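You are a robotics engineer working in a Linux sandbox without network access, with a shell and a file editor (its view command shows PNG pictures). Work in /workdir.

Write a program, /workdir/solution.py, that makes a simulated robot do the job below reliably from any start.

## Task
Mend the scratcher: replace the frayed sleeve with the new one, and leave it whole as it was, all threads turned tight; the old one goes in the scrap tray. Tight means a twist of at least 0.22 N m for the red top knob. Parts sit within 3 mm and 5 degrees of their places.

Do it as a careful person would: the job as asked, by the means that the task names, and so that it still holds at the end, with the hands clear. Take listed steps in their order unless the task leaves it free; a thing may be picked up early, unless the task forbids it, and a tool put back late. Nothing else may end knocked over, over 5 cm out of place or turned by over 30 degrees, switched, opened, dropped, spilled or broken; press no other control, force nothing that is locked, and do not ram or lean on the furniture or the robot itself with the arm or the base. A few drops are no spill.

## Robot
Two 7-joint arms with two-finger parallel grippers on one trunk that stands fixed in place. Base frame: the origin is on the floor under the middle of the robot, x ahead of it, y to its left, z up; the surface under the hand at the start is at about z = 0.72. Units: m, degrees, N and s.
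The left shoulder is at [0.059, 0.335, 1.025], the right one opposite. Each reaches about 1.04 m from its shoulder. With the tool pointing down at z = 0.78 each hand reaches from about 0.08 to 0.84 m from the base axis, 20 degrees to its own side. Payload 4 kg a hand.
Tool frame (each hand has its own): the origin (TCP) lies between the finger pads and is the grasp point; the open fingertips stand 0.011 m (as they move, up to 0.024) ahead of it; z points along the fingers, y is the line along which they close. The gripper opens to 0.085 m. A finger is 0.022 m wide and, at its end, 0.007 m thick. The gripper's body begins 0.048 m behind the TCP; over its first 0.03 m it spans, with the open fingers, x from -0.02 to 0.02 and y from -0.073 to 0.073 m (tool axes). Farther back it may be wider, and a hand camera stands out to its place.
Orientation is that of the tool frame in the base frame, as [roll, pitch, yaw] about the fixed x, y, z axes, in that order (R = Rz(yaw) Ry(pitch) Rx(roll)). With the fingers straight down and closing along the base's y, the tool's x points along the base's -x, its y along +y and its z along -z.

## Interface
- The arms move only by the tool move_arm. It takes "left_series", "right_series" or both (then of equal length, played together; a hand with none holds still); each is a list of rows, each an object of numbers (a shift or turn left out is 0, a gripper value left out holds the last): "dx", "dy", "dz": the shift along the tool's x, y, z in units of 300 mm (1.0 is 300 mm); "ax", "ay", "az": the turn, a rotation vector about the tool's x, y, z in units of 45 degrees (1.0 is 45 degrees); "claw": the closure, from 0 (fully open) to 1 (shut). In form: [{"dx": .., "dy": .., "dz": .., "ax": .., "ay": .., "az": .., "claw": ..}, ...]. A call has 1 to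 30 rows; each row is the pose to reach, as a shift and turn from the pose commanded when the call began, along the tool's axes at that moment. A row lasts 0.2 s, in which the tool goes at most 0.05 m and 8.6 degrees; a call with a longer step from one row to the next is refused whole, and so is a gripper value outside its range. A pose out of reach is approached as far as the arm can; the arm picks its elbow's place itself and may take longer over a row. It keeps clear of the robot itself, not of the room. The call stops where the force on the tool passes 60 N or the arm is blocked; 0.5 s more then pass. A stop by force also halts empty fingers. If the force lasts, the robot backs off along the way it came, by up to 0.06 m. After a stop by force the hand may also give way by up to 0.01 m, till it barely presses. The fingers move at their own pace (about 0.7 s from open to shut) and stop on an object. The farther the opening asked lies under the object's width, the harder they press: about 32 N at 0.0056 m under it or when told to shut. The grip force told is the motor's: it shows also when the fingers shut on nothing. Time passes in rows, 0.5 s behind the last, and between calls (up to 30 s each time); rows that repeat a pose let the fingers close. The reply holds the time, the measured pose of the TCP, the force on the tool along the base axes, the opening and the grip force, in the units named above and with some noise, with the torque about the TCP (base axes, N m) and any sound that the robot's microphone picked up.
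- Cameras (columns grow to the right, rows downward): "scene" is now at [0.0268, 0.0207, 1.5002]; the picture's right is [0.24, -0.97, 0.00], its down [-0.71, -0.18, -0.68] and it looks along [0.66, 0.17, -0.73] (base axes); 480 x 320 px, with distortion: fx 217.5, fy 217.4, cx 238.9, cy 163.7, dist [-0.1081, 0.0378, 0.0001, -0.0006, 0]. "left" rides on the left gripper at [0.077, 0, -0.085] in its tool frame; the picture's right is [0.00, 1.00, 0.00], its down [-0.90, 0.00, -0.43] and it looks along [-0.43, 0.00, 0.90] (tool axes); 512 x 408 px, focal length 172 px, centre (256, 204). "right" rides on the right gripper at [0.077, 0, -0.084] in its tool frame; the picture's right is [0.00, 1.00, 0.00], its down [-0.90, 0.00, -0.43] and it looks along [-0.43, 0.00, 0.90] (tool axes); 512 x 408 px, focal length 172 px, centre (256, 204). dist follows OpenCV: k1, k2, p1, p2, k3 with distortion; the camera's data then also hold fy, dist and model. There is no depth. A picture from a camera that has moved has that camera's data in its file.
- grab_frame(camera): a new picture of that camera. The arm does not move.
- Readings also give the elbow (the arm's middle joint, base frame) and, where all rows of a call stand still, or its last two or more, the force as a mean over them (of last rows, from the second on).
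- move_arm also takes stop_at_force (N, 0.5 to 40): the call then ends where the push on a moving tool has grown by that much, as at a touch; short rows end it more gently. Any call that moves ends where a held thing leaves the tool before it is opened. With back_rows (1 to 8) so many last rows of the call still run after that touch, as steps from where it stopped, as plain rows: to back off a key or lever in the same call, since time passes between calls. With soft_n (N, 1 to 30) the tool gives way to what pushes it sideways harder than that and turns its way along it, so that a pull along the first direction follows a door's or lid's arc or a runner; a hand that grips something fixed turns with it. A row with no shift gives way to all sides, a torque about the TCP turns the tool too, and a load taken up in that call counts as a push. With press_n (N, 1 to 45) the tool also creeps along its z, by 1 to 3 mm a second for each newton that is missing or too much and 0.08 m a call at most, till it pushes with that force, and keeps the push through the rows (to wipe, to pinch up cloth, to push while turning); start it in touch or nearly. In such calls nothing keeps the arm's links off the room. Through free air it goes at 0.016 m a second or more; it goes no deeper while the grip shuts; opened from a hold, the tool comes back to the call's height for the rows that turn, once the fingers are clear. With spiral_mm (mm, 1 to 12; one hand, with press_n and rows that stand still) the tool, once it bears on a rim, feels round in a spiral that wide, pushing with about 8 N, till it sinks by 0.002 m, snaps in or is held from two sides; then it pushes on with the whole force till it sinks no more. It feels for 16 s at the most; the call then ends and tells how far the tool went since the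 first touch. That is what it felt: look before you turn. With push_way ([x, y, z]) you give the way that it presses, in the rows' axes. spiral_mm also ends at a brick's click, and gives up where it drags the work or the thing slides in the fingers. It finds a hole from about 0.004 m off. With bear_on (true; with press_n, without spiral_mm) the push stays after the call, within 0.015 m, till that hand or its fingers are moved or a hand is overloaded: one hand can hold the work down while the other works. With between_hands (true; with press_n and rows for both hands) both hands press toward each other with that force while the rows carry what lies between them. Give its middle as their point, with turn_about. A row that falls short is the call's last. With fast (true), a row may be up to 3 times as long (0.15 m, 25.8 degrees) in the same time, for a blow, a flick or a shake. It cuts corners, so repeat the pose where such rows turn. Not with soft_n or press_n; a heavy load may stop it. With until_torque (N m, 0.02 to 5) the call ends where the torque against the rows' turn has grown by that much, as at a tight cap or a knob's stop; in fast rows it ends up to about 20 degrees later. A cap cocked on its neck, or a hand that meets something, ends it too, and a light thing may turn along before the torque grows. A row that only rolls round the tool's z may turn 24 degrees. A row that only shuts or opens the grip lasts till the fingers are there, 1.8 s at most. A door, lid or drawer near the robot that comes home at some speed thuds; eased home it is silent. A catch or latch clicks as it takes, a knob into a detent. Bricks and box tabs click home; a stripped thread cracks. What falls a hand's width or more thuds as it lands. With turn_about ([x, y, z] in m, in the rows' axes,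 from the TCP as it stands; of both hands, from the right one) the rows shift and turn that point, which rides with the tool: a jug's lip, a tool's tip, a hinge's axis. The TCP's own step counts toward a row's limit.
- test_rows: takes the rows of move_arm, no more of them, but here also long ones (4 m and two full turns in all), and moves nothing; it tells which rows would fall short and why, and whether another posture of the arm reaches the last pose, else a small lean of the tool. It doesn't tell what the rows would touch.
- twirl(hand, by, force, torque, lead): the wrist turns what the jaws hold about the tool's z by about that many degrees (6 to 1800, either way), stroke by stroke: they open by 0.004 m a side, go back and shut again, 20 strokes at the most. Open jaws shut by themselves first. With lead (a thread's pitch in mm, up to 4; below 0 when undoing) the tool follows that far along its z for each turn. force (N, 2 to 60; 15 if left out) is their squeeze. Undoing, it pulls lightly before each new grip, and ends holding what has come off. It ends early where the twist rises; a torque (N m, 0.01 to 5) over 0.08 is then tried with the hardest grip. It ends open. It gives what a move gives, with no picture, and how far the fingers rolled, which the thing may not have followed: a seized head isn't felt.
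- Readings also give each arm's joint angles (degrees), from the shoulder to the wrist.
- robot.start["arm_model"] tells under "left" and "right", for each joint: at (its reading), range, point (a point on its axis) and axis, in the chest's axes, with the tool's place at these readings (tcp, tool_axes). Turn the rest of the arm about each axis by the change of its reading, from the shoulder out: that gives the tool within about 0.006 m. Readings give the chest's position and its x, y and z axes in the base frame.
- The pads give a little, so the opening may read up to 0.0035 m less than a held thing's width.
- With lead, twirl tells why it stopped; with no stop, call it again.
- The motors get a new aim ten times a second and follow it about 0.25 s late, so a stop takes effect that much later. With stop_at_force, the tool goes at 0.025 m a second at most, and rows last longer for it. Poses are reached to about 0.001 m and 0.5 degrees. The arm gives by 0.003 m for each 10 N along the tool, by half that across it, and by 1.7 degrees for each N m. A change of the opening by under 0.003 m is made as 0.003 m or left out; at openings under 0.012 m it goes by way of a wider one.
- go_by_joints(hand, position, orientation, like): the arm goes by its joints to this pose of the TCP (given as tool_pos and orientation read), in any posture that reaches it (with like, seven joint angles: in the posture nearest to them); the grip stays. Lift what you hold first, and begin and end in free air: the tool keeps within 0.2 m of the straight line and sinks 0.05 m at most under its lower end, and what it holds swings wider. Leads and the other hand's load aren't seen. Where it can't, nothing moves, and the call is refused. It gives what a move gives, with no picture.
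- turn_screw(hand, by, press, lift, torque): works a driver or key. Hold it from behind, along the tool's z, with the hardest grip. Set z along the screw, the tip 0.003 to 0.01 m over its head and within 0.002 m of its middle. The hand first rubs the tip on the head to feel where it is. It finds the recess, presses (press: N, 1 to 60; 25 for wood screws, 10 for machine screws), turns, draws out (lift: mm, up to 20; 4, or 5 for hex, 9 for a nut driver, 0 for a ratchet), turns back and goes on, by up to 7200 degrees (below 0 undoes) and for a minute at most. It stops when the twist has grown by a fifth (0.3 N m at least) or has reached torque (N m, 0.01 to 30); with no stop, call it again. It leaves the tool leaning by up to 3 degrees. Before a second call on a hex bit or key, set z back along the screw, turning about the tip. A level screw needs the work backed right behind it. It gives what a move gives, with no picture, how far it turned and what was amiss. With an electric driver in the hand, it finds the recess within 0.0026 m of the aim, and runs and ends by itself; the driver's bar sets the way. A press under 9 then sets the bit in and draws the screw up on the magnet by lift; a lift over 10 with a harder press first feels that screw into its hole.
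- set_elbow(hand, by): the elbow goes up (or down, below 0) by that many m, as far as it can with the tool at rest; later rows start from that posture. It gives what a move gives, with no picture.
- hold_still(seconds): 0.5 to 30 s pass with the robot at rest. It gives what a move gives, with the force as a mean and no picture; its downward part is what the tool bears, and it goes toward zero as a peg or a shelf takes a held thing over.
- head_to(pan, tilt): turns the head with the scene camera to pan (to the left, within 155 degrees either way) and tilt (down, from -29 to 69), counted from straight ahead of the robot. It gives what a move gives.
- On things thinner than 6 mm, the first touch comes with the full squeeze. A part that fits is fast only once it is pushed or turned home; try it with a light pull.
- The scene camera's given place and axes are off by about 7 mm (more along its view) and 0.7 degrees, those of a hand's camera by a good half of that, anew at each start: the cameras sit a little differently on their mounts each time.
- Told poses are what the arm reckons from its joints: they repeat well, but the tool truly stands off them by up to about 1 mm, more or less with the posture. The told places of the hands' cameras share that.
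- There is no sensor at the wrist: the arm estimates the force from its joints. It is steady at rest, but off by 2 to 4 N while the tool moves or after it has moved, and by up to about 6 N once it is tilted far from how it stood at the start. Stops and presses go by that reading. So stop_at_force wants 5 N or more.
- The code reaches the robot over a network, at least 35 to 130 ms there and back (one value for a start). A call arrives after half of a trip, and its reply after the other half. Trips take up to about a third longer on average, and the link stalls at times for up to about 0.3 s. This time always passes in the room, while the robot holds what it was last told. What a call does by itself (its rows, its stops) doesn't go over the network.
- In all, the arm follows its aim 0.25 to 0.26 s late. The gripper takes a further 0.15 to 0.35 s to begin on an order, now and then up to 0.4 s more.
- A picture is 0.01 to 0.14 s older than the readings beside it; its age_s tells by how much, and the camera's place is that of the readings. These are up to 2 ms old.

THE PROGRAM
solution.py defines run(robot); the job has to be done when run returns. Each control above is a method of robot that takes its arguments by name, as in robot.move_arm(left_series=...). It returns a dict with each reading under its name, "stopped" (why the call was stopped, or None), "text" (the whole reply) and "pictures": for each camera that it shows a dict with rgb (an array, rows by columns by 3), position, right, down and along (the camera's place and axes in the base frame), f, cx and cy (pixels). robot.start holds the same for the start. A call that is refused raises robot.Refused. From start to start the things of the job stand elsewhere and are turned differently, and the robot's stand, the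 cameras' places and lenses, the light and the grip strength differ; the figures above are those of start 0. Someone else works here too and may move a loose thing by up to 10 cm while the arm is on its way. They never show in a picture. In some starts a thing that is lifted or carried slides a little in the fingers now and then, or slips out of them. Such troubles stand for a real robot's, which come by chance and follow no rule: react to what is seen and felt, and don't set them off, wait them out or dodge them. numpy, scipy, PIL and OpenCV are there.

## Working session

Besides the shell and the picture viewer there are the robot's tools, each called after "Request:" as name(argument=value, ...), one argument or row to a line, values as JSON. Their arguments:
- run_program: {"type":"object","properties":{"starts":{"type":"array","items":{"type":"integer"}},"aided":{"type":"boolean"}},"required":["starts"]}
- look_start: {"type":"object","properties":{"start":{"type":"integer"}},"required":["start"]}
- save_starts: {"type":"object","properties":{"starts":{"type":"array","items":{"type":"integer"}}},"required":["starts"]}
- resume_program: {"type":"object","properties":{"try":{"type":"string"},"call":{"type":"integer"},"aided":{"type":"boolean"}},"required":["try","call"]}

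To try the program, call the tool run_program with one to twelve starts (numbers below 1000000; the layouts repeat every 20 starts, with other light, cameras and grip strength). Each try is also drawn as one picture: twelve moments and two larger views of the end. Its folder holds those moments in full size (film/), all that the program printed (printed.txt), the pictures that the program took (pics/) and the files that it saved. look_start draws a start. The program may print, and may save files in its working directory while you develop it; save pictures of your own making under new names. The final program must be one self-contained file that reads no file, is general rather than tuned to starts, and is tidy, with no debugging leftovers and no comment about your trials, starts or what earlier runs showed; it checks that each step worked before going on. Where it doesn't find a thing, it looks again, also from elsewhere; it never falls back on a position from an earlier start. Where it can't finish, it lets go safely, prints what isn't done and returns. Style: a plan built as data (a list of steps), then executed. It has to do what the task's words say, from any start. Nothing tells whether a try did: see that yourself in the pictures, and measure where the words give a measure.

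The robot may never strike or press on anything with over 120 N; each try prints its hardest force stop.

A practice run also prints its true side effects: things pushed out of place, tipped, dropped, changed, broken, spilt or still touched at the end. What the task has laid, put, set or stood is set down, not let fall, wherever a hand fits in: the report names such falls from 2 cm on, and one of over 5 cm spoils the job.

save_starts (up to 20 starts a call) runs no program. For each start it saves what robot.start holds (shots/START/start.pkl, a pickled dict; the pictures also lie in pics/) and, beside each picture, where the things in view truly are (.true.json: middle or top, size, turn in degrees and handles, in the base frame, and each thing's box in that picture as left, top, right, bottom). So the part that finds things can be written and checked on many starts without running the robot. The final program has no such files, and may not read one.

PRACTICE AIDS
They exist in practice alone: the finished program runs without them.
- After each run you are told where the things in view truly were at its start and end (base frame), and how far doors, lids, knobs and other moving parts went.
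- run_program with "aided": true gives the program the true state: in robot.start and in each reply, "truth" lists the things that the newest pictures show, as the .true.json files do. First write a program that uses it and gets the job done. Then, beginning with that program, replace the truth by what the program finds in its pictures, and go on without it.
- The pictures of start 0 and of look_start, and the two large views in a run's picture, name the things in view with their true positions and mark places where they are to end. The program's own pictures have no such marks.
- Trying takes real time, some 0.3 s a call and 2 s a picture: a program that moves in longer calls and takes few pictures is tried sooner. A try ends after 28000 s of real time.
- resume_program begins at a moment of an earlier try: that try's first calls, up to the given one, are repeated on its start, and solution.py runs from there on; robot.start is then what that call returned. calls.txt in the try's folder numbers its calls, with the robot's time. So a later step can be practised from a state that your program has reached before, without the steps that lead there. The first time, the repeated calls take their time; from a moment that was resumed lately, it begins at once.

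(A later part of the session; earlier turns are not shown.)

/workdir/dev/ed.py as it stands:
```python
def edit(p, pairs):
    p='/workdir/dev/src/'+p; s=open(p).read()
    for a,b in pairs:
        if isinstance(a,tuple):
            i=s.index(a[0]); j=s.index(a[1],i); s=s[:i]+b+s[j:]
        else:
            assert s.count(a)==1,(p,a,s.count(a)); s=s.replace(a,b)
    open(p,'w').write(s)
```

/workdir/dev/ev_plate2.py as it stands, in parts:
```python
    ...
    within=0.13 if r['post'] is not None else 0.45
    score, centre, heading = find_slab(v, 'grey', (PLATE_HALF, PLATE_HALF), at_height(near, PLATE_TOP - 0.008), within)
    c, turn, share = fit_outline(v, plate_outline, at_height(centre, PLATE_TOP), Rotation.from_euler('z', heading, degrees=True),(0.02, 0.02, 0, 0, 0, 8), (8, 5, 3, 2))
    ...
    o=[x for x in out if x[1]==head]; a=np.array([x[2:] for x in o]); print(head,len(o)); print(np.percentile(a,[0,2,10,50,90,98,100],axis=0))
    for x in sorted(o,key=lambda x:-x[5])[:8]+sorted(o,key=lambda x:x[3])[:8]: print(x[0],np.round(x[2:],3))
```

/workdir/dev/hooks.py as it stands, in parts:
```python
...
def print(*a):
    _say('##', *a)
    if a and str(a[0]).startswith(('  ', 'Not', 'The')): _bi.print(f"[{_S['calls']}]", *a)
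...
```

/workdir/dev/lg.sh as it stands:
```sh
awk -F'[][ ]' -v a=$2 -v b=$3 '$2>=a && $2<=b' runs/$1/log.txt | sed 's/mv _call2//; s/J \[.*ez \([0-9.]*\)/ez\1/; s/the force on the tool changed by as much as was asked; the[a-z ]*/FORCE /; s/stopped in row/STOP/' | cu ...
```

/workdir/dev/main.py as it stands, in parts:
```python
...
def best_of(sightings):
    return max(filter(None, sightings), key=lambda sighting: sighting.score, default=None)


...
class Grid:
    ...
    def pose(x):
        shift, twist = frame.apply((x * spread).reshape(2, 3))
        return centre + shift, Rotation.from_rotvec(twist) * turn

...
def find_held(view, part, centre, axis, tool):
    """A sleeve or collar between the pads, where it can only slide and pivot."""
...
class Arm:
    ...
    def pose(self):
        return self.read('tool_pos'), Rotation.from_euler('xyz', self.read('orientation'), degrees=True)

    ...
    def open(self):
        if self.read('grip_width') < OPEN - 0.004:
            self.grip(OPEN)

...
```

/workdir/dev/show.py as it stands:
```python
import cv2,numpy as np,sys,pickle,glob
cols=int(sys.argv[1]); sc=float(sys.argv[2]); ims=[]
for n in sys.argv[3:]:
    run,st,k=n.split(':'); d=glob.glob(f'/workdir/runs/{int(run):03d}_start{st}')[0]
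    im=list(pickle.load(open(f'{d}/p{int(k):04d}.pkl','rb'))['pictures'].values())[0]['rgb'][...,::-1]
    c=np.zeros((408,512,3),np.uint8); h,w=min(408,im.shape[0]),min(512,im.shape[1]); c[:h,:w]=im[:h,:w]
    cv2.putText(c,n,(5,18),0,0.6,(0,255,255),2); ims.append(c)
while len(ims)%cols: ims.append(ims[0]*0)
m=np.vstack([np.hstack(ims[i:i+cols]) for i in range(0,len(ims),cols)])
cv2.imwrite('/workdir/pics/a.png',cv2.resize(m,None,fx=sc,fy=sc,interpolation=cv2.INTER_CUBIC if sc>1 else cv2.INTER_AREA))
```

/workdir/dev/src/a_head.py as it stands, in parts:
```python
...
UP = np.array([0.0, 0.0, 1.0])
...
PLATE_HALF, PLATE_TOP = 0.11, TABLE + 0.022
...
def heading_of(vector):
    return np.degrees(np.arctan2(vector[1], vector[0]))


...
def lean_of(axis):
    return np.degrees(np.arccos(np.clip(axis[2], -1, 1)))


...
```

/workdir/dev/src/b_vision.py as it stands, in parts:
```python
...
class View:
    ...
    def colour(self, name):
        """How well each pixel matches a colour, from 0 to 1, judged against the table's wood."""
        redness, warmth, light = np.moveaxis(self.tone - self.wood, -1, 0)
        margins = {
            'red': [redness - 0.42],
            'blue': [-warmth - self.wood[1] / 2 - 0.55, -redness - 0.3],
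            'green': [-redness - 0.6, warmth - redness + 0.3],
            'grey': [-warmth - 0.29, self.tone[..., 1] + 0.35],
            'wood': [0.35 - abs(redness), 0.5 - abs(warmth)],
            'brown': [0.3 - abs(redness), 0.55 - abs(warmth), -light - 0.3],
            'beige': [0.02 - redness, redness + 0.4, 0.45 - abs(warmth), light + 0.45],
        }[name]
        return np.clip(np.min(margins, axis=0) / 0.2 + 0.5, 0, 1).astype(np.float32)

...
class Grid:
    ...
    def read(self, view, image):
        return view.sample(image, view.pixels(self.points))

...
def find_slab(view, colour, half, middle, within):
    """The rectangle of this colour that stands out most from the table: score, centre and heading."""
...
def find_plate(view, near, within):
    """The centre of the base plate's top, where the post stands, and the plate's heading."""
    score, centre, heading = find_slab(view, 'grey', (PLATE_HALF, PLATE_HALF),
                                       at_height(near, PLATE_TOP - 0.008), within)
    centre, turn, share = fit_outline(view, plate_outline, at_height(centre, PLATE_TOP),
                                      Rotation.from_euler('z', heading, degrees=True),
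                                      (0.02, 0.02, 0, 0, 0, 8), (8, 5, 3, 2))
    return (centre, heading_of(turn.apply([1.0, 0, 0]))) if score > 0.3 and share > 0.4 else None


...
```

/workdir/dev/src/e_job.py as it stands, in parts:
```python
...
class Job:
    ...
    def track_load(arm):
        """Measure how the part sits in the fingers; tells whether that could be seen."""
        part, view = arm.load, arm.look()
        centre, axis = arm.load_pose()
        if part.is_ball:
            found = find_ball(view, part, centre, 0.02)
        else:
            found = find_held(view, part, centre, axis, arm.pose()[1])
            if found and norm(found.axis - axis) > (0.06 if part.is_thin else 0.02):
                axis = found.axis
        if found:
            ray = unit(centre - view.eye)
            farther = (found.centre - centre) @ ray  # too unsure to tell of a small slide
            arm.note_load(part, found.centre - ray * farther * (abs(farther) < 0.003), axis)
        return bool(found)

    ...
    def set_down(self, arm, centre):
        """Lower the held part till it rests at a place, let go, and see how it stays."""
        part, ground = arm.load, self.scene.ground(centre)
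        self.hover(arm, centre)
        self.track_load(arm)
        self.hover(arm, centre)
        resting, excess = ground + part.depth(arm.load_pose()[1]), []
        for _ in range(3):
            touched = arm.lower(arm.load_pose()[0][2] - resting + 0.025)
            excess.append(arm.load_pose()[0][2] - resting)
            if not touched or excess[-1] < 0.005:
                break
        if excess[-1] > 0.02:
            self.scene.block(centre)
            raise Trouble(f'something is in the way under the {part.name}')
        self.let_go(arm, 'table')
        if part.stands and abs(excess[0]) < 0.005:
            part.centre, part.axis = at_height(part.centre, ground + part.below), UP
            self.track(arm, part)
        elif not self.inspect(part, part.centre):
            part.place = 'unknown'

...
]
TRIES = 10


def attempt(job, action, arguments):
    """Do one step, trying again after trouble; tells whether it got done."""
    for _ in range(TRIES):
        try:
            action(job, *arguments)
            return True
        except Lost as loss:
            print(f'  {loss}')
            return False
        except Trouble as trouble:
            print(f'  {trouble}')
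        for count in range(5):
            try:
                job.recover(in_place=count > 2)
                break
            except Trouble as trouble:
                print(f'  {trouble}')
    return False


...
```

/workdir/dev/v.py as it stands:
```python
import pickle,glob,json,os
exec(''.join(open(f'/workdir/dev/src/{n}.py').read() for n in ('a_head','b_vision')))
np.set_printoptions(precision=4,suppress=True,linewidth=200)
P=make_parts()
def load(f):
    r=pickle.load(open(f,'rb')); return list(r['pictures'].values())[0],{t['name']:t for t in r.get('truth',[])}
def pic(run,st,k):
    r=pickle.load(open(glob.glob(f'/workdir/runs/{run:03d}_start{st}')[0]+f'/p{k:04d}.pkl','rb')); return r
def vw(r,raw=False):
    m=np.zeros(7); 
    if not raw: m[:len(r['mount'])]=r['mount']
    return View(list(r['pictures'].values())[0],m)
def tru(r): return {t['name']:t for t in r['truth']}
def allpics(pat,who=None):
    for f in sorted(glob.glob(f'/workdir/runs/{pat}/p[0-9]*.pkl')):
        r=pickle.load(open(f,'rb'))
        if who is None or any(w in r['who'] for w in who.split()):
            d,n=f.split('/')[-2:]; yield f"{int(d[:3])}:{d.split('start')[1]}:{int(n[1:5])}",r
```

```bash
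cd /workdir && cat > /tmp/e.py <<'E'
exec(open('dev/ed.py').read())
edit('b_vision.py',[
("""            'wood': [0.35""","""            'slate': [-warmth - 0.29, self.tone[..., 1] + 0.35, 0.33 - light],
            'wood': [0.35"""),
("find_slab(view, 'grey', (PLATE_HALF","find_slab(view, 'slate', (PLATE_HALF"),
("    return (centre, heading_of(turn.apply([1.0, 0, 0]))) if score > 0.3 and share > 0.4 else None",
 "    return (centre, heading_of(turn.apply([1.0, 0, 0]))) if score > 0.3 and share > 0.33 else None"),
])
E
python3 /tmp/e.py; sed -i "s/find_slab(v, 'grey'/find_slab(v, 'slate'/; s/+sorted(o,key=lambda x:x\[3\])\[:8\]/+sorted(o,key=lambda x:x[2])[:10]/; s/\[:8\]+/[:2]+/" dev/ev_plate2.py; python3 dev/ev_plate2.py '02[5-8]_*'
```

```text
True 372
[[ 0.241   0.2938 -0.8102 -0.2594 -0.1078  0.0002]
 [ 0.6666  0.4625 -0.2984 -0.1327 -0.0534  0.0026]
 [ 0.7107  0.5194 -0.2191 -0.0531 -0.005   0.0046]
 [ 0.7883  0.7469 -0.1294  0.0032  0.0518  0.0103]
 [ 0.8514  0.9688 -0.0174  0.0586  0.1016  0.062 ]
 [ 0.8818  0.9938  0.0193  0.0931  0.1515  0.1515]
 [ 0.9107  1.      0.3601  0.4746  0.5507  0.2383]]
28:107:93 [0.241 0.294 0.36  0.475 0.551 0.045]
28:110:161 [ 0.833  0.638 -0.008  0.136  0.156  0.003]
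28:107:93 [0.241 0.294 0.36  0.475 0.551 0.045]
28:103:122 [ 0.653  0.806 -0.295 -0.174  0.032  0.01 ]
28:101:348 [ 0.657  0.612 -0.153 -0.054 -0.006  0.008]
28:101:292 [ 0.659  0.694 -0.151 -0.057 -0.008  0.002]
28:101:406 [ 0.659  0.662 -0.15  -0.053 -0.003  0.01 ]
28:101:232 [ 0.662  0.719 -0.15  -0.059 -0.007  0.001]
28:101:172 [ 0.663  0.481 -0.15  -0.052 -0.002  0.006]
28:101:262 [ 0.666  0.481 -0.147 -0.053 -0.004  0.006]
28:109:241 [ 0.668  0.556 -0.093  0.059  0.122  0.02 ]
28:101:436 [ 0.669  0.556 -0.146 -0.053 -0.006  0.007]
False 308
[[ 0.366   0.3617 -0.4204 -0.2399 -0.1672  0.0001]
 [ 0.3905  0.4384 -0.362  -0.1814 -0.1258  0.0001]
 [ 0.4897  0.5091 -0.2906 -0.1481 -0.0934  0.0004]
 [ 0.5727  0.7046 -0.1764 -0.0751 -0.0189  0.0018]
 [ 0.7304  0.8644 -0.0837  0.0184  0.085   0.0047]
 [ 0.7818  0.9536 -0.0457  0.0711  0.1196  0.0218]
 [ 0.8044  0.9775  0.0006  0.0924  0.1278  0.0233]]
26:32:383 [ 0.771  0.756 -0.001  0.092  0.128  0.001]
26:32:356 [0.752 0.694 0.001 0.09  0.127 0.002]
28:104:220 [ 0.366  0.462 -0.347 -0.127 -0.046  0.003]
25:28:250 [ 0.383  0.747 -0.151 -0.003  0.085  0.   ]
26:47:389 [ 0.385  0.784 -0.167  0.003  0.077  0.001]
27:50:216 [ 0.385  0.595 -0.132 -0.036  0.025  0.002]
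28:110:215 [ 0.387  0.818 -0.127 -0.022  0.039  0.001]
25:27:311 [ 0.39   0.762 -0.142 -0.023  0.067  0.001]
28:102:264 [ 0.39   0.622 -0.245 -0.075  0.003  0.001]
28:108:220 [ 0.391  0.775 -0.16   0.001  0.087  0.001]
26:22:314 [ 0.401  0.511 -0.298 -0.15  -0.049  0.002]
27:48:312 [ 0.407  0.58  -0.33  -0.131 -0.029  0.003]
```

```bash
cd /workdir && sh dev/lg.sh 028_start103 92 135 200
```

```text
[92 221s]  mv travel r 19 [0.5287, -0.1903, 0.9736] F [1.1, -1.0, -0.5] Tz 0.1 w 0.0852 0.1 ez1.36  
[93 221s]  see find_standing blue sleeve [ 0.5512 -0.1036  0.8729] 0.78 lean 0/None h 0
[94 225s]  mv reach_round r 8 [0.5342, -0.1694, 0.9022] F [0.6, 0.0, 0.4] Tz 0.16 w 0.0852 0.2 ez1.32  
[95 225s]  see find_standing blue sleeve [ 0.5511 -0.104   0.8727] 0.68 lean 0/None h 0
[96 228s]  mv reach_round r 7 [0.5506, -0.1038, 0.8872] F [0.2, -0.8, -0.1] Tz 0.01 w 0.0852 0.1 ez1.31  
[97 228s]  see find_standing blue sleeve [ 0.5517 -0.104   0.8726] 0.49 lean 0/None h 0
[98 230s]  mv grip r 1 [0.5506, -0.1043, 0.8874] F [0.4, -0.9, 0.1] Tz 0.0 w 0.0556 43.3 ez1.31  
[98 230s]  spot blue sleeve right [0.56 0.13 0.76] 0.0s
[99 235s]  mv lift_off_post r 11 [0.551, -0.1037, 0.9899] F [0.0, -0.2, -0.7] Tz 0.06 w 0.0556 42.7 ez1.37  
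[100 235s]  see load blue sleeve True change (-0.3 1.1 0.4) err [ 0.5509 -0.1021  0.9756] lean 0.2 true None
[101 240s]  mv carry r 18 [0.5612, 0.1282, 0.8193] F [-0.3, -0.4, -2.6] Tz 0.1 w 0.0556 43.5 ez1.14  
[102 240s]  see load blue sleeve True change (-0.7 1.6 -2.8) err [0.5593 0.131  0.8022] lean 0.2 true None
[103 242s]  mv carry r 1 [0.5618, 0.1269, 0.8234] F [-0.4, 0.2, -2.1] Tz 0.07 w 0.0556 42.5 ez1.15  
[104 243s]  mv lower r 15 [0.5619, 0.1272, 0.8052] F [0.0, 0.1, -0.4] Tz 0.13 w 0.0548 39.2 ez1.13 STOP 6 (right hand): FORCE 
[105 244s]  mv lower r 11 [0.5617, 0.1272, 0.8049] F [-1.3, -0.5, -0.9] Tz -0.04 w 0.0544 38.4 ez1.13 STOP 3 (right hand): FORCE 
[106 246s]  mv lower r 11 [0.5618, 0.1272, 0.8049] F [-1.6, 0.0, -0.4] Tz -0.08 w 0.0544 38.4 ez1.13 STOP 3 (right hand): FORCE 
[106 246s] ##   something is in the way under the blue sleeve
[106 246s]  spot blue sleeve right [0.44 0.09 0.76] 0.0s
[107 250s]  mv carry r 16 [0.4401, 0.0862, 0.8224] F [0.4, 0.0, -0.5] Tz 0.12 w 0.0544 38.3 ez1.27  
[108 250s]  see load blue sleeve False change (0.0 0.0 0.0) err [0.4401 0.0894 0.8052] lean 0.5 true None
[109 252s]  mv carry r 1 [0.4403, 0.0863, 0.8225] F [0.5, 0.0, -0.5] Tz 0.13 w 0.0544 38.0 ez1.27  
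[110 253s]  mv lower r 15 [0.4402, 0.0869, 0.805] F [1.0, -0.6, 0.0] Tz 0.27 w 0.0544 38.1 ez1.25 STOP 6 (right hand): FORCE 
[111 254s]  mv lower r 11 [0.4402, 0.0869, 0.805] F [1.4, -0.3, 1.3] Tz 0.34 w 0.0544 37.6 ez1.25 STOP 2 (right hand): FORCE 
[112 255s]  mv lower r 11 [0.4402, 0.0867, 0.8048] F [1.0, -0.6, 0.5] Tz 0.32 w 0.0544 38.2 ez1.25 STOP 2 (right hand): FORCE 
[112 255s] ##   something is in the way under the blue sleeve
[112 255s]  spot blue sleeve right [0.48 0.19 0.76] 0.0s
[113 257s]  mv carry r 6 [0.4797, 0.1871, 0.8234] F [0.0, -0.9, -1.1] Tz -0.03 w 0.0544 37.6 ez1.26  
[114 257s]  see load blue sleeve False change (0.0 0.0 0.0) err [0.4798 0.1904 0.8063] lean 0.1 true None
[115 259s]  mv carry r 1 [0.4795, 0.1866, 0.8233] F [0.0, -0.7, -1.1] Tz -0.03 w 0.0544 37.9 ez1.26  
[116 261s]  mv lower r 15 [0.4794, 0.1869, 0.8045] F [1.1, -0.9, 0.7] Tz 0.11 w 0.0544 37.4 ez1.24 STOP 7 (right hand): FORCE 
[117 262s]  mv lower r 11 [0.4794, 0.1869, 0.8045] F [0.6, -1.0, 1.5] Tz 0.03 w 0.0544 37.0 ez1.24 STOP 3 (right hand): FORCE 
[118 263s]  mv lower r 11 [0.4795, 0.1869, 0.8045] F [0.0, -0.1, 1.7] Tz -0.1 w 0.054 37.8 ez1.24 STOP 3 (right hand): FORCE 
[118 263s] ##   something is in the way under the blue sleeve
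[118 263s]  spot blue sleeve right [0.38 0.17 0.76] 0.0s
[119 264s]  mv carry r 6 [0.4202, 0.1746, 0.8234] F [1.3, -0.7, 0.2] Tz 0.1 w 0.0476 0.1 ez1.25 STOP 5 (right hand): the held thing left the tool; the commanded pose is now the 
[119 264s] ##   the blue sleeve slipped out of the right hand
[120 266s]  mv grip r 1 [0.4205, 0.1746, 0.8235] F [1.3, -0.8, 0.4] Tz 0.09 w 0.0852 0.0 ez1.25  
[121 272s]  mv recover r 16 [0.4201, 0.1742, 0.9738] F [-0.2, -1.1, -0.9] Tz 0.04 w 0.0852 0.0 ez1.36  
[122 272s]  see plate head [ 0.5491 -0.0946  0.742 ] 
[123 277s]  mv travel r 18 [0.4497, -0.4204, 1.0794] F [0.8, -0.1, 0.4] Tz 0.02 w 0.0852 0.1 ez1.44  
[125 281s]  mv travel l 7 [0.4069, 0.2905, 0.9942] F [3.5, 0.0, 0.3] Tz -0.32 w 0.0852 0.1 ez1.44  
[126 281s]  see find_standing blue sleeve [0.4792 0.1862 0.759 ] 0.86 lean 0/None h 0
[126 281s]  see find_lying blue sleeve [0.4897 0.1857 0.748 ] 0.44 lean 90/None h 19
[126 281s]  see find_standing blue sleeve NONE
[126 281s]  see find_lying blue sleeve NONE
[127 284s]  mv travel l 8 [0.4674, 0.2494, 0.8597] F [2.7, 0.1, -0.4] Tz -0.34 w 0.0852 0.1 ez1.39  
[128 284s]  see find_standing blue sleeve [0.4791 0.1867 0.7589] 0.92 lean 0/None h 0
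[128 284s]  see find_lying blue sleeve NONE
[128 284s] ## take off the collar
[129 288s]  mv travel l 11 [0.4499, 0.4206, 1.0809] F [0.6, -0.4, -3.4] Tz -0.11 w 0.0852 0.0 ez1.44  
[130 291s]  mv travel r 12 [0.5234, -0.2126, 0.9739] F [-0.1, -0.2, 0.2] Tz 0.07 w 0.0852 0.1 ez1.36  
[131 291s]  see find_standing wooden collar [ 0.551  -0.1037  0.827 ] 0.46 lean 0/None h 0
[132 294s]  mv reach_round r 6 [0.5269, -0.1976, 0.9253] F [0.7, 0.2, 1.2] Tz 0.13 w 0.0852 0.0 ez1.34  
[133 294s]  see find_standing wooden collar [ 0.551  -0.1036  0.827 ] 0.44 lean 0/None h 0
[134 297s]  mv reach_round r 8 [0.5322, -0.1763, 0.8548] F [-1.0, -0.1, 1.1] Tz -0.1 w 0.0852 0.0 ez1.28  
[135 297s]  see find_standing wooden collar [ 0.5507 -0.1037  0.827 ] 0.40 lean 0/None h 0
```

```bash
cd /workdir && python3 dev/show.py 3 1 28:103:100 28:103:102 28:103:108
```

```text
(no output)
```

View /workdir/pics/a.png

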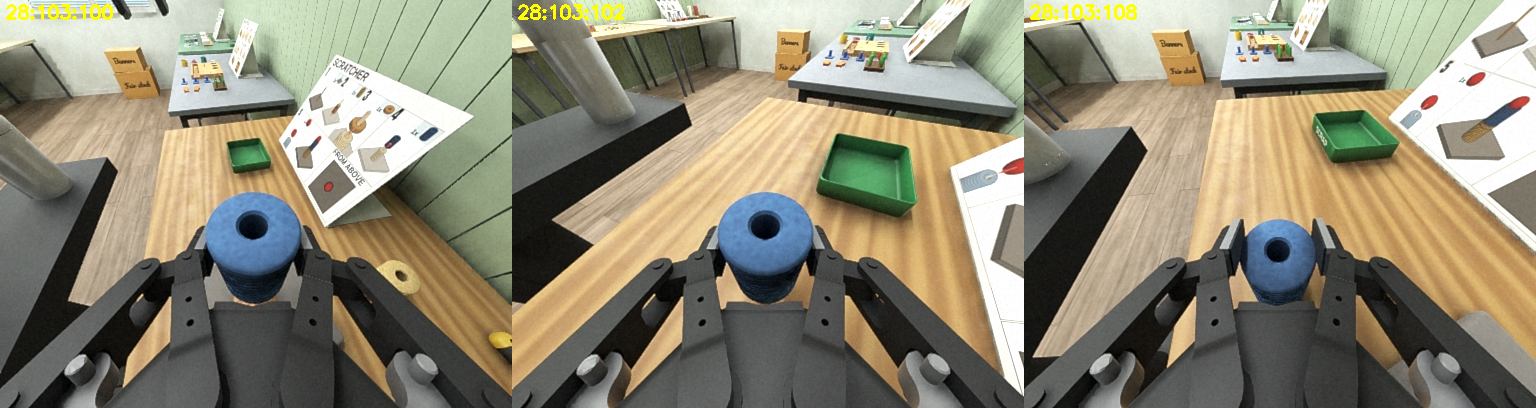

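```bash
cd /workdir && grep -h "see load.*False" runs/02[2-8]*/log.txt | wc -l; grep "see load.*False" runs/02[5-8]*/log.txt | cut -c1-170; grep -h "see load" runs/02[5-8]*/log.txt | wc -l; cat > /tmp/t.py <<'E'
exec(open('/workdir/dev/v.py').read())
import re
for d in sorted(glob.glob('runs/02[5-8]_*')):
    for l in open(d+'/log.txt'):
        m=re.match(r'\[(\d+) .*see load (.*) (True|False)',l)
        if not m or 'knob' in m[2]: continue
        if m[3]=='True' and not d.endswith('103'): continue
        r=pickle.load(open(f'{d}/p{int(m[1]):04d}.pkl','rb')); v=vw(r); side=list(r['pictures'])[0]
        key=[k for k,p in P.items() if p.name==m[2]][0]; part=P[key]
        pos=np.array(r['readings'][side+'_tool_pos']); rot=Rotation.from_euler('xyz',r['readings'][side+'_orientation'],degrees=True)
        c=pos-UP*0.015 if not part.is_thin else pos-UP*0.0135
        T=tru(r).get(part.name)
        out=[]
        for drop in (0,0.025):
            f=find_held(v,part,c-UP*drop,UP,rot); out.append(f and (np.round((f.centre-c)*1e3,1),round(f.score,2),round(lean_of(f.axis))))
        print(d[5:],m[1],m[2],m[3],out,T and (np.round((T['centre']-c)*1e3),T['tilt']))
E
python3 /tmp/t.py
```

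```text
6
runs/025_start29/log.txt:[227 500s]  see load new sleeve False change (0.0 0.0 0.0) err (-0.9 -1.2 1.0) lean 0.1 true 0
runs/026_start20/log.txt:[110 256s]  see load blue sleeve False change (0.0 0.0 0.0) err (-0.5 0.5 0.1) lean 0.3 true 1
runs/028_start103/log.txt:[108 250s]  see load blue sleeve False change (0.0 0.0 0.0) err [0.4401 0.0894 0.8052] lean 0.5 true None
runs/028_start103/log.txt:[114 257s]  see load blue sleeve False change (0.0 0.0 0.0) err [0.4798 0.1904 0.8063] lean 0.1 true None
runs/028_start111/log.txt:[137 308s]  see load frayed sleeve False change (0.0 0.0 0.0) err [ 0.5681 -0.0015  0.9756] lean 0.0 true None
579
025_start29 227 new sleeve False [(array([ 0.2,  2.2, -5.2]), np.float64(0.64), 6), (array([-0.8, -2. , -3.9]), np.float64(0.59), 1)] (array([ 0., -1., -4.]), 0)
026_start20 110 blue sleeve False [(array([ 0.2, -5.2,  1.9]), np.float64(0.52), 8), (array([ 1. , -0.2, -3.7]), np.float64(0.61), 0)] (array([ 0., -1., -0.]), 1)
028_start103 100 blue sleeve True [(array([ 0.1,  2.7, -1.8]), np.float64(0.97), 0), (array([ 0.8,  4.6, -8. ]), np.float64(0.55), 2)] None
028_start103 102 blue sleeve True [(array([-1.9,  2.8, -2.1]), np.float64(0.98), 0), (array([-2.5,  4.9, -8.9]), np.float64(0.51), 2)] None
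028_start103 108 blue sleeve False [None, (array([  0.2,   1.1, -33.8]), np.float64(0.82), 1)] None
028_start103 114 blue sleeve False [None, (array([ -0.1,   1.4, -33.4]), np.float64(0.82), 0)] None
028_start103 140 wooden collar True [(array([ 2.1,  9.2, -1.9]), np.float64(0.88), 0), (array([  2.3,  10. , -12.3]), np.float64(0.53), 7)] None
028_start103 142 wooden collar True [(array([ 1.7,  9.1, -2. ]), np.float64(0.86), 0), (array([  3.9,  14.5, -13.3]), np.float64(0.51), 13)] None
028_start103 160 frayed sleeve True [(array([ 0.6, -1.9, -2.1]), np.float64(0.73), 0), None] None
028_start103 182 frayed sleeve True [(array([ 1.4, -0.6, -0.5]), np.float64(0.97), 0), None] None
028_start103 204 new sleeve True [(array([ 0.1,  2. , -1.4]), np.float64(0.97), 0), (array([ 0.6,  3.8, -7.6]), np.float64(0.53), 2)] None
028_start103 209 new sleeve True [(array([-0.1,  1.9, -1.1]), np.float64(0.79), 0), (array([ 0.7,  2.7, -7.7]), np.float64(0.55), 2)] None
028_start103 228 wooden collar True [(array([ 1.4,  7.5, -1.2]), np.float64(0.88), 0), (array([  2. ,   8.9, -12.6]), np.float64(0.54), 5)] None
028_start103 232 wooden collar True [(array([ 1.5,  7.6, -3. ]), np.float64(0.62), 1), (array([ 2.1,  8.7, -9.5]), np.float64(0.52), 3)] None
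028_start103 251 blue sleeve True [(array([ 0.3,  2.5, -0.8]), np.float64(0.99), 0), None] None
028_start103 255 blue sleeve True [(array([ 0.2,  2. , -1.1]), np.float64(0.96), 0), (array([ 0.6,  3.8, -7.9]), np.float64(0.57), 2)] None
028_start111 137 frayed sleeve False [None, (array([  0.6,  -0.6, -34.4]), np.float64(0.87), 0)] None
```

```bash
cd /workdir && sh dev/lg.sh 028_start111 133 160 200; echo; sh dev/lg.sh 028_start102 228 246 200; cat runs/028_*/printed.txt
```

```text
[133 298s]  mv reach_round l 7 [0.5685, -0.0014, 0.7951] F [1.2, 0.6, -2.1] Tz -0.21 w 0.0852 0.0 ez1.22  
[134 298s]  see find_standing frayed sleeve [ 0.5683 -0.0015  0.7806] 0.21 lean 0/None h 0
[134 298s]  see plate hand [0.5669 0.0011 0.742 ] 
[134 298s]  see find_standing frayed sleeve [ 0.5683 -0.0015  0.7806] 0.21 lean 0/None h 0
[135 300s]  mv grip l 1 [0.5684, -0.0018, 0.7951] F [0.8, -0.4, -2.2] Tz -0.2 w 0.0557 24.3 ez1.22  
[136 308s]  mv lift_off_post l 20 [0.5682, -0.0018, 0.9901] F [0.2, -0.8, -5.1] Tz -0.02 w 0.0552 24.0 ez1.36  
[137 308s]  see load frayed sleeve False change (0.0 0.0 0.0) err [ 0.5681 -0.0015  0.9756] lean 0.0 true None
[138 310s]  mv lift_off_post l 2 [0.5682, -0.0016, 1.0096] F [0.3, -0.4, -5.3] Tz 0.0 w 0.0552 24.0 ez1.37  
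[139 312s]  mv carry l 25 [0.5733, 0.0719, 0.9106] F [0.5, -0.5, -1.5] Tz -0.08 w 0.0439 1.9 ez1.32 STOP 8 (left hand): the held thing left the tool; the commanded pose is now the  
[139 312s] ##   the frayed sleeve slipped out of the left hand
[140 313s]  mv grip l 1 [0.573, 0.0722, 0.9105] F [-0.2, -1.8, -1.6] Tz 0.22 w 0.0852 0.0 ez1.32  
[141 316s]  mv recover l 7 [0.5729, 0.0714, 0.9741] F [0.0, -0.5, -4.4] Tz 0.01 w 0.0852 0.0 ez1.36  
[142 316s]  see plate head [ 0.5842 -0.0048  0.742 ] 
[143 319s]  mv travel l 9 [0.5427, 0.1822, 0.9943] F [1.0, 0.7, 0.9] Tz -0.09 w 0.0852 0.1 ez1.41  
[144 319s]  see find_standing frayed sleeve [0.4252 0.1485 0.759 ] 0.26 lean 0/None h 0
[144 319s]  see find_lying frayed sleeve NONE
[144 319s]  see find_standing frayed sleeve NONE
[144 319s]  see find_lying frayed sleeve NONE
[145 324s]  mv travel l 10 [0.4217, 0.2122, 0.8599] F [0.1, -2.3, 0.0] Tz 0.02 w 0.0852 0.1 ez1.4  
[146 324s]  see find_standing frayed sleeve NONE
[146 324s]  see find_lying frayed sleeve NONE
[146 324s]  see find_standing frayed sleeve NONE
[146 324s]  see find_lying frayed sleeve NONE
[146 324s]  see find_standing frayed sleeve NONE
[146 324s]  see find_lying frayed sleeve NONE
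[147 331s]  mv travel l 13 [0.6384, 0.1051, 0.9946] F [0.8, 0.2, -0.1] Tz 0.03 w 0.0852 0.1 ez1.37  
[148 331s]  see find_standing frayed sleeve NONE
[148 331s]  see find_lying frayed sleeve NONE
[148 331s]  see find_standing frayed sleeve NONE
[148 331s]  see find_lying frayed sleeve NONE
[149 336s]  mv travel l 7 [0.4391, 0.1124, 0.9936] F [1.6, -0.8, -0.8] Tz 0.13 w 0.0852 0.1 ez1.42  
[150 336s]  see find_standing frayed sleeve NONE
[150 336s]  see find_lying frayed sleeve NONE
[150 336s]  see find_standing frayed sleeve NONE
[150 336s]  see find_lying frayed sleeve NONE
[151 341s]  mv travel l 11 [0.5965, 0.4274, 0.9939] F [1.0, 0.0, 0.2] Tz -0.08 w 0.0852 0.1 ez1.4  
[152 341s]  see find_standing frayed sleeve NONE
[152 341s]  see find_lying frayed sleeve NONE
[152 341s]  see find_standing frayed sleeve NONE
[152 341s]  see find_lying frayed sleeve NONE
[153 346s]  mv travel l 8 [0.3581, 0.4448, 0.9937] F [0.7, -1.2, 0.1] Tz 0.08 w 0.0852 0.0 ez1.44  
[154 346s]  see find_standing frayed sleeve [0.3951 0.1962 0.759 ] 0.20 lean 0/None h 0
[154 346s]  see find_lying frayed sleeve NONE
[154 346s]  see find_standing frayed sleeve NONE
[154 346s]  see find_lying frayed sleeve NONE
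[155 351s]  mv travel l 11 [0.3862, 0.2596, 0.8592] F [0.6, -1.0, -0.4] Tz 0.16 w 0.0852 0.2 ez1.41  
[156 351s]  see find_standing frayed sleeve NONE
[156 351s]  see find_lying frayed sleeve NONE
[156 351s]  see find_standing frayed sleeve NONE
[156 351s]  see find_lying frayed sleeve NONE
[156 351s]  see find_standing frayed sleeve NONE
[156 351s]  see find_lying frayed sleeve NONE
[157 356s]  mv travel l 11 [0.4498, 0.4202, 1.0803] F [0.3, -1.4, -0.5] Tz -0.03 w 0.0852 0.1 ez1.44  
[158 359s]  mv travel r 6 [0.5954, -0.427, 0.995] F [-1.0, 0.6, 1.7] Tz -0.04 w 0.0852 0.0 ez1.4  
[159 359s]  see find_standing frayed sleeve NONE
[159 359s]  see find_lying frayed sleeve [ 0.3543 -0.387   0.748 ] 0.36 lean 90/None h 107
[159 359s]  see find_standing frayed sleeve NONE
[159 359s]  see find_lying frayed sleeve [ 0.5889 -0.0121  0.7699] 0.34 lean 90/None h 12
[160 366s]  mv travel r 12 [0.3133, -0.4365, 0.9203] F [-1.2, -0.6, -0.1] Tz 0.03 w 0.0852 0.2 ez1.44  

[228 502s]  see plate hand [ 0.5941 -0.0355  0.742 ] 
[228 502s]  see find_standing wooden collar [ 0.5946 -0.0375  0.827 ] 0.47 lean 0/None h 0
[228 502s]  see find_standing wooden collar NONE
[228 502s] ## put the blue sleeve back
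[229 503s]  mv travel r 1 [0.5672, -0.1307, 0.9739] F [-2.7, -1.6, -2.0] Tz -0.37 w 0.0851 0.1 ez1.35  
[230 503s]  see plate hand [ 0.5937 -0.0361  0.742 ] 
[231 505s]  mv see_post r 3 [0.594, -0.0362, 0.949] F [-2.8, -1.5, -3.0] Tz -0.5 w 0.0851 0.1 ez1.33  
[232 505s]  see stud [ 0.5948 -0.0374  0.912 ] 0.77
[233 508s]  mv travel r 11 [0.647, -0.2749, 0.9731] F [-2.9, -1.5, -1.1] Tz -0.32 w 0.0851 0.1 ez1.35  
[234 508s]  see find_standing blue sleeve [ 0.7198 -0.1702  0.7587] 0.92 lean 0/None h 0
[235 514s]  mv reach_round r 13 [0.668, -0.243, 0.858] F [-3.0, -1.5, -1.0] Tz -0.35 w 0.0851 0.0 ez1.27  
[236 514s]  see find_standing blue sleeve [ 0.7197 -0.1707  0.7586] 0.87 lean 0/None h 0
[237 517s]  mv reach_round r 8 [0.681, -0.232, 0.8114] F [-2.9, -2.2, 0.0] Tz -0.22 w 0.0851 0.1 ez1.23 STOP 8 (right hand): FORCE 
[237 517s] ##   the right arm did not get there: STOP 8 (right hand): FORCE 's line, as far along as the tool got
[238 524s]  mv recover r 17 [0.6812, -0.2328, 0.9734] F [-2.9, -1.2, -2.4] Tz -0.43 w 0.0851 0.1 ez1.34  
[239 524s]  see plate head [ 0.5875 -0.027   0.742 ] 
[240 527s]  mv travel r 8 [0.5667, -0.1329, 0.9749] F [-2.7, -1.3, -1.7] Tz -0.39 w 0.0851 0.1 ez1.35  
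[241 527s]  see plate hand [ 0.5941 -0.0368  0.742 ] 
[242 528s]  mv see_post r 3 [0.5943, -0.0369, 0.949] F [-3.0, -0.8, -2.5] Tz -0.51 w 0.0851 0.2 ez1.33  
[243 528s]  see stud [ 0.5946 -0.0372  0.912 ] 0.80
[244 531s]  mv travel r 11 [0.6471, -0.2755, 0.9741] F [-2.7, -2.0, -0.7] Tz -0.14 w 0.0851 0.1 ez1.35  
[245 531s]  see find_standing blue sleeve NONE
[245 531s]  see find_standing blue sleeve [ 0.7233 -0.2383  0.7586] 0.86 lean 0/None h 0
[246 533s]  mv travel r 6 [0.642, -0.3351, 0.9738] F [-2.2, -2.3, -1.0] Tz -0.19 w 0.0851 0.1 ez1.35  
[303] The scratcher is mended.
[161]   the scratcher has been moved
[191]   the scratcher has been moved
[221]   the scratcher has been moved
[251]   the scratcher has been moved
[281]   the scratcher has been moved
[311]   the scratcher has been moved
[339]   the scratcher has been moved
[367]   the scratcher has been moved
[397]   the scratcher has been moved
[425]   the scratcher has been moved
[437] Not done: put on the new sleeve; put the collar back; put the blue sleeve back; screw the knob on tight; take the hands away.
[162]   the new sleeve slipped out of the right hand
[237]   the right arm did not get there: stopped in row 8 (right hand): the force on the tool changed by as much as was asked; the commanded pose now lies on the row's line, as far along as the tool got
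[352] The scratcher is mended.
[106]   something is in the way under the blue sleeve
[112]   something is in the way under the blue sleeve
[118]   something is in the way under the blue sleeve
[119]   the blue sleeve slipped out of the right hand
[161]   the frayed sleeve slipped out of the left hand
[281]   the red knob slipped out of the right hand
[374] The scratcher is mended.
[313] The scratcher is mended.
[300] The scratcher is mended.
[322] The scratcher is mended.
[90]   the hand cannot turn the knob
[143]   the fingers missed the red knob
[148]   the red knob is not where it was
[434] The scratcher is mended.
[344] The scratcher is mended.
[307] The scratcher is mended.
[365] The scratcher is mended.
[139]   the frayed sleeve slipped out of the left hand
[367] The scratcher is mended.
```

```bash
cd /workdir && cat > /tmp/e.py <<'E'
exec(open('dev/ed.py').read())
edit('e_job.py',[
("            found = find_held(view, part, centre, axis, arm.pose()[1])\n",
 "            found = best_of(find_held(view, part, centre - UP * sunk, axis, arm.pose()[1]) for sunk in (0, 0.025))\n"),
("""            if not touched or excess[-1] < 0.005:
                break
""","""            if not touched or excess[-1] < 0.005:
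                break
            self.track_load(arm)
"""),
("TRIES = 10\n","TRIES = 10\nSETBACKS = Trouble, ValueError, IndexError  # the last two come of a picture in which a fit finds nothing\n"),
("""        except Trouble as trouble:
            print(f'  {trouble}')
        for count""","""        except SETBACKS as setback:
            print(f'  {setback}')
        for count"""),
("""            except Trouble as trouble:
                print(f'  {trouble}')
    return False""","""            except SETBACKS as setback:
                print(f'  {setback}')
    return False"""),
])
E
python3 /tmp/e.py; cat dev/build.sh; sh dev/build.sh; python3 -c "import ast;ast.parse(open('solution.py').read())"; awk 'length>120' dev/main.py; python3 -m pyflakes dev/main.py 2>&1 | head
```

```text
cd /workdir/dev; python3 -c "
import glob
open('main.py','w').write('\\n\\n\\n'.join(open(f).read().strip() for f in sorted(glob.glob('src/[a-z]_*.py')))+'\\n')" 
if [ "$1" = final ]; then cp main.py ../solution.py; else cat main.py hooks.py $@ > ../solution.py; fi
python3 -m pyflakes main.py 2>/dev/null; python3 -m py_compile ../solution.py; wc -l main.py; date
1793 main.py
python3.13: No module named pyflakes
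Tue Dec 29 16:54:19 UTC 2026
```

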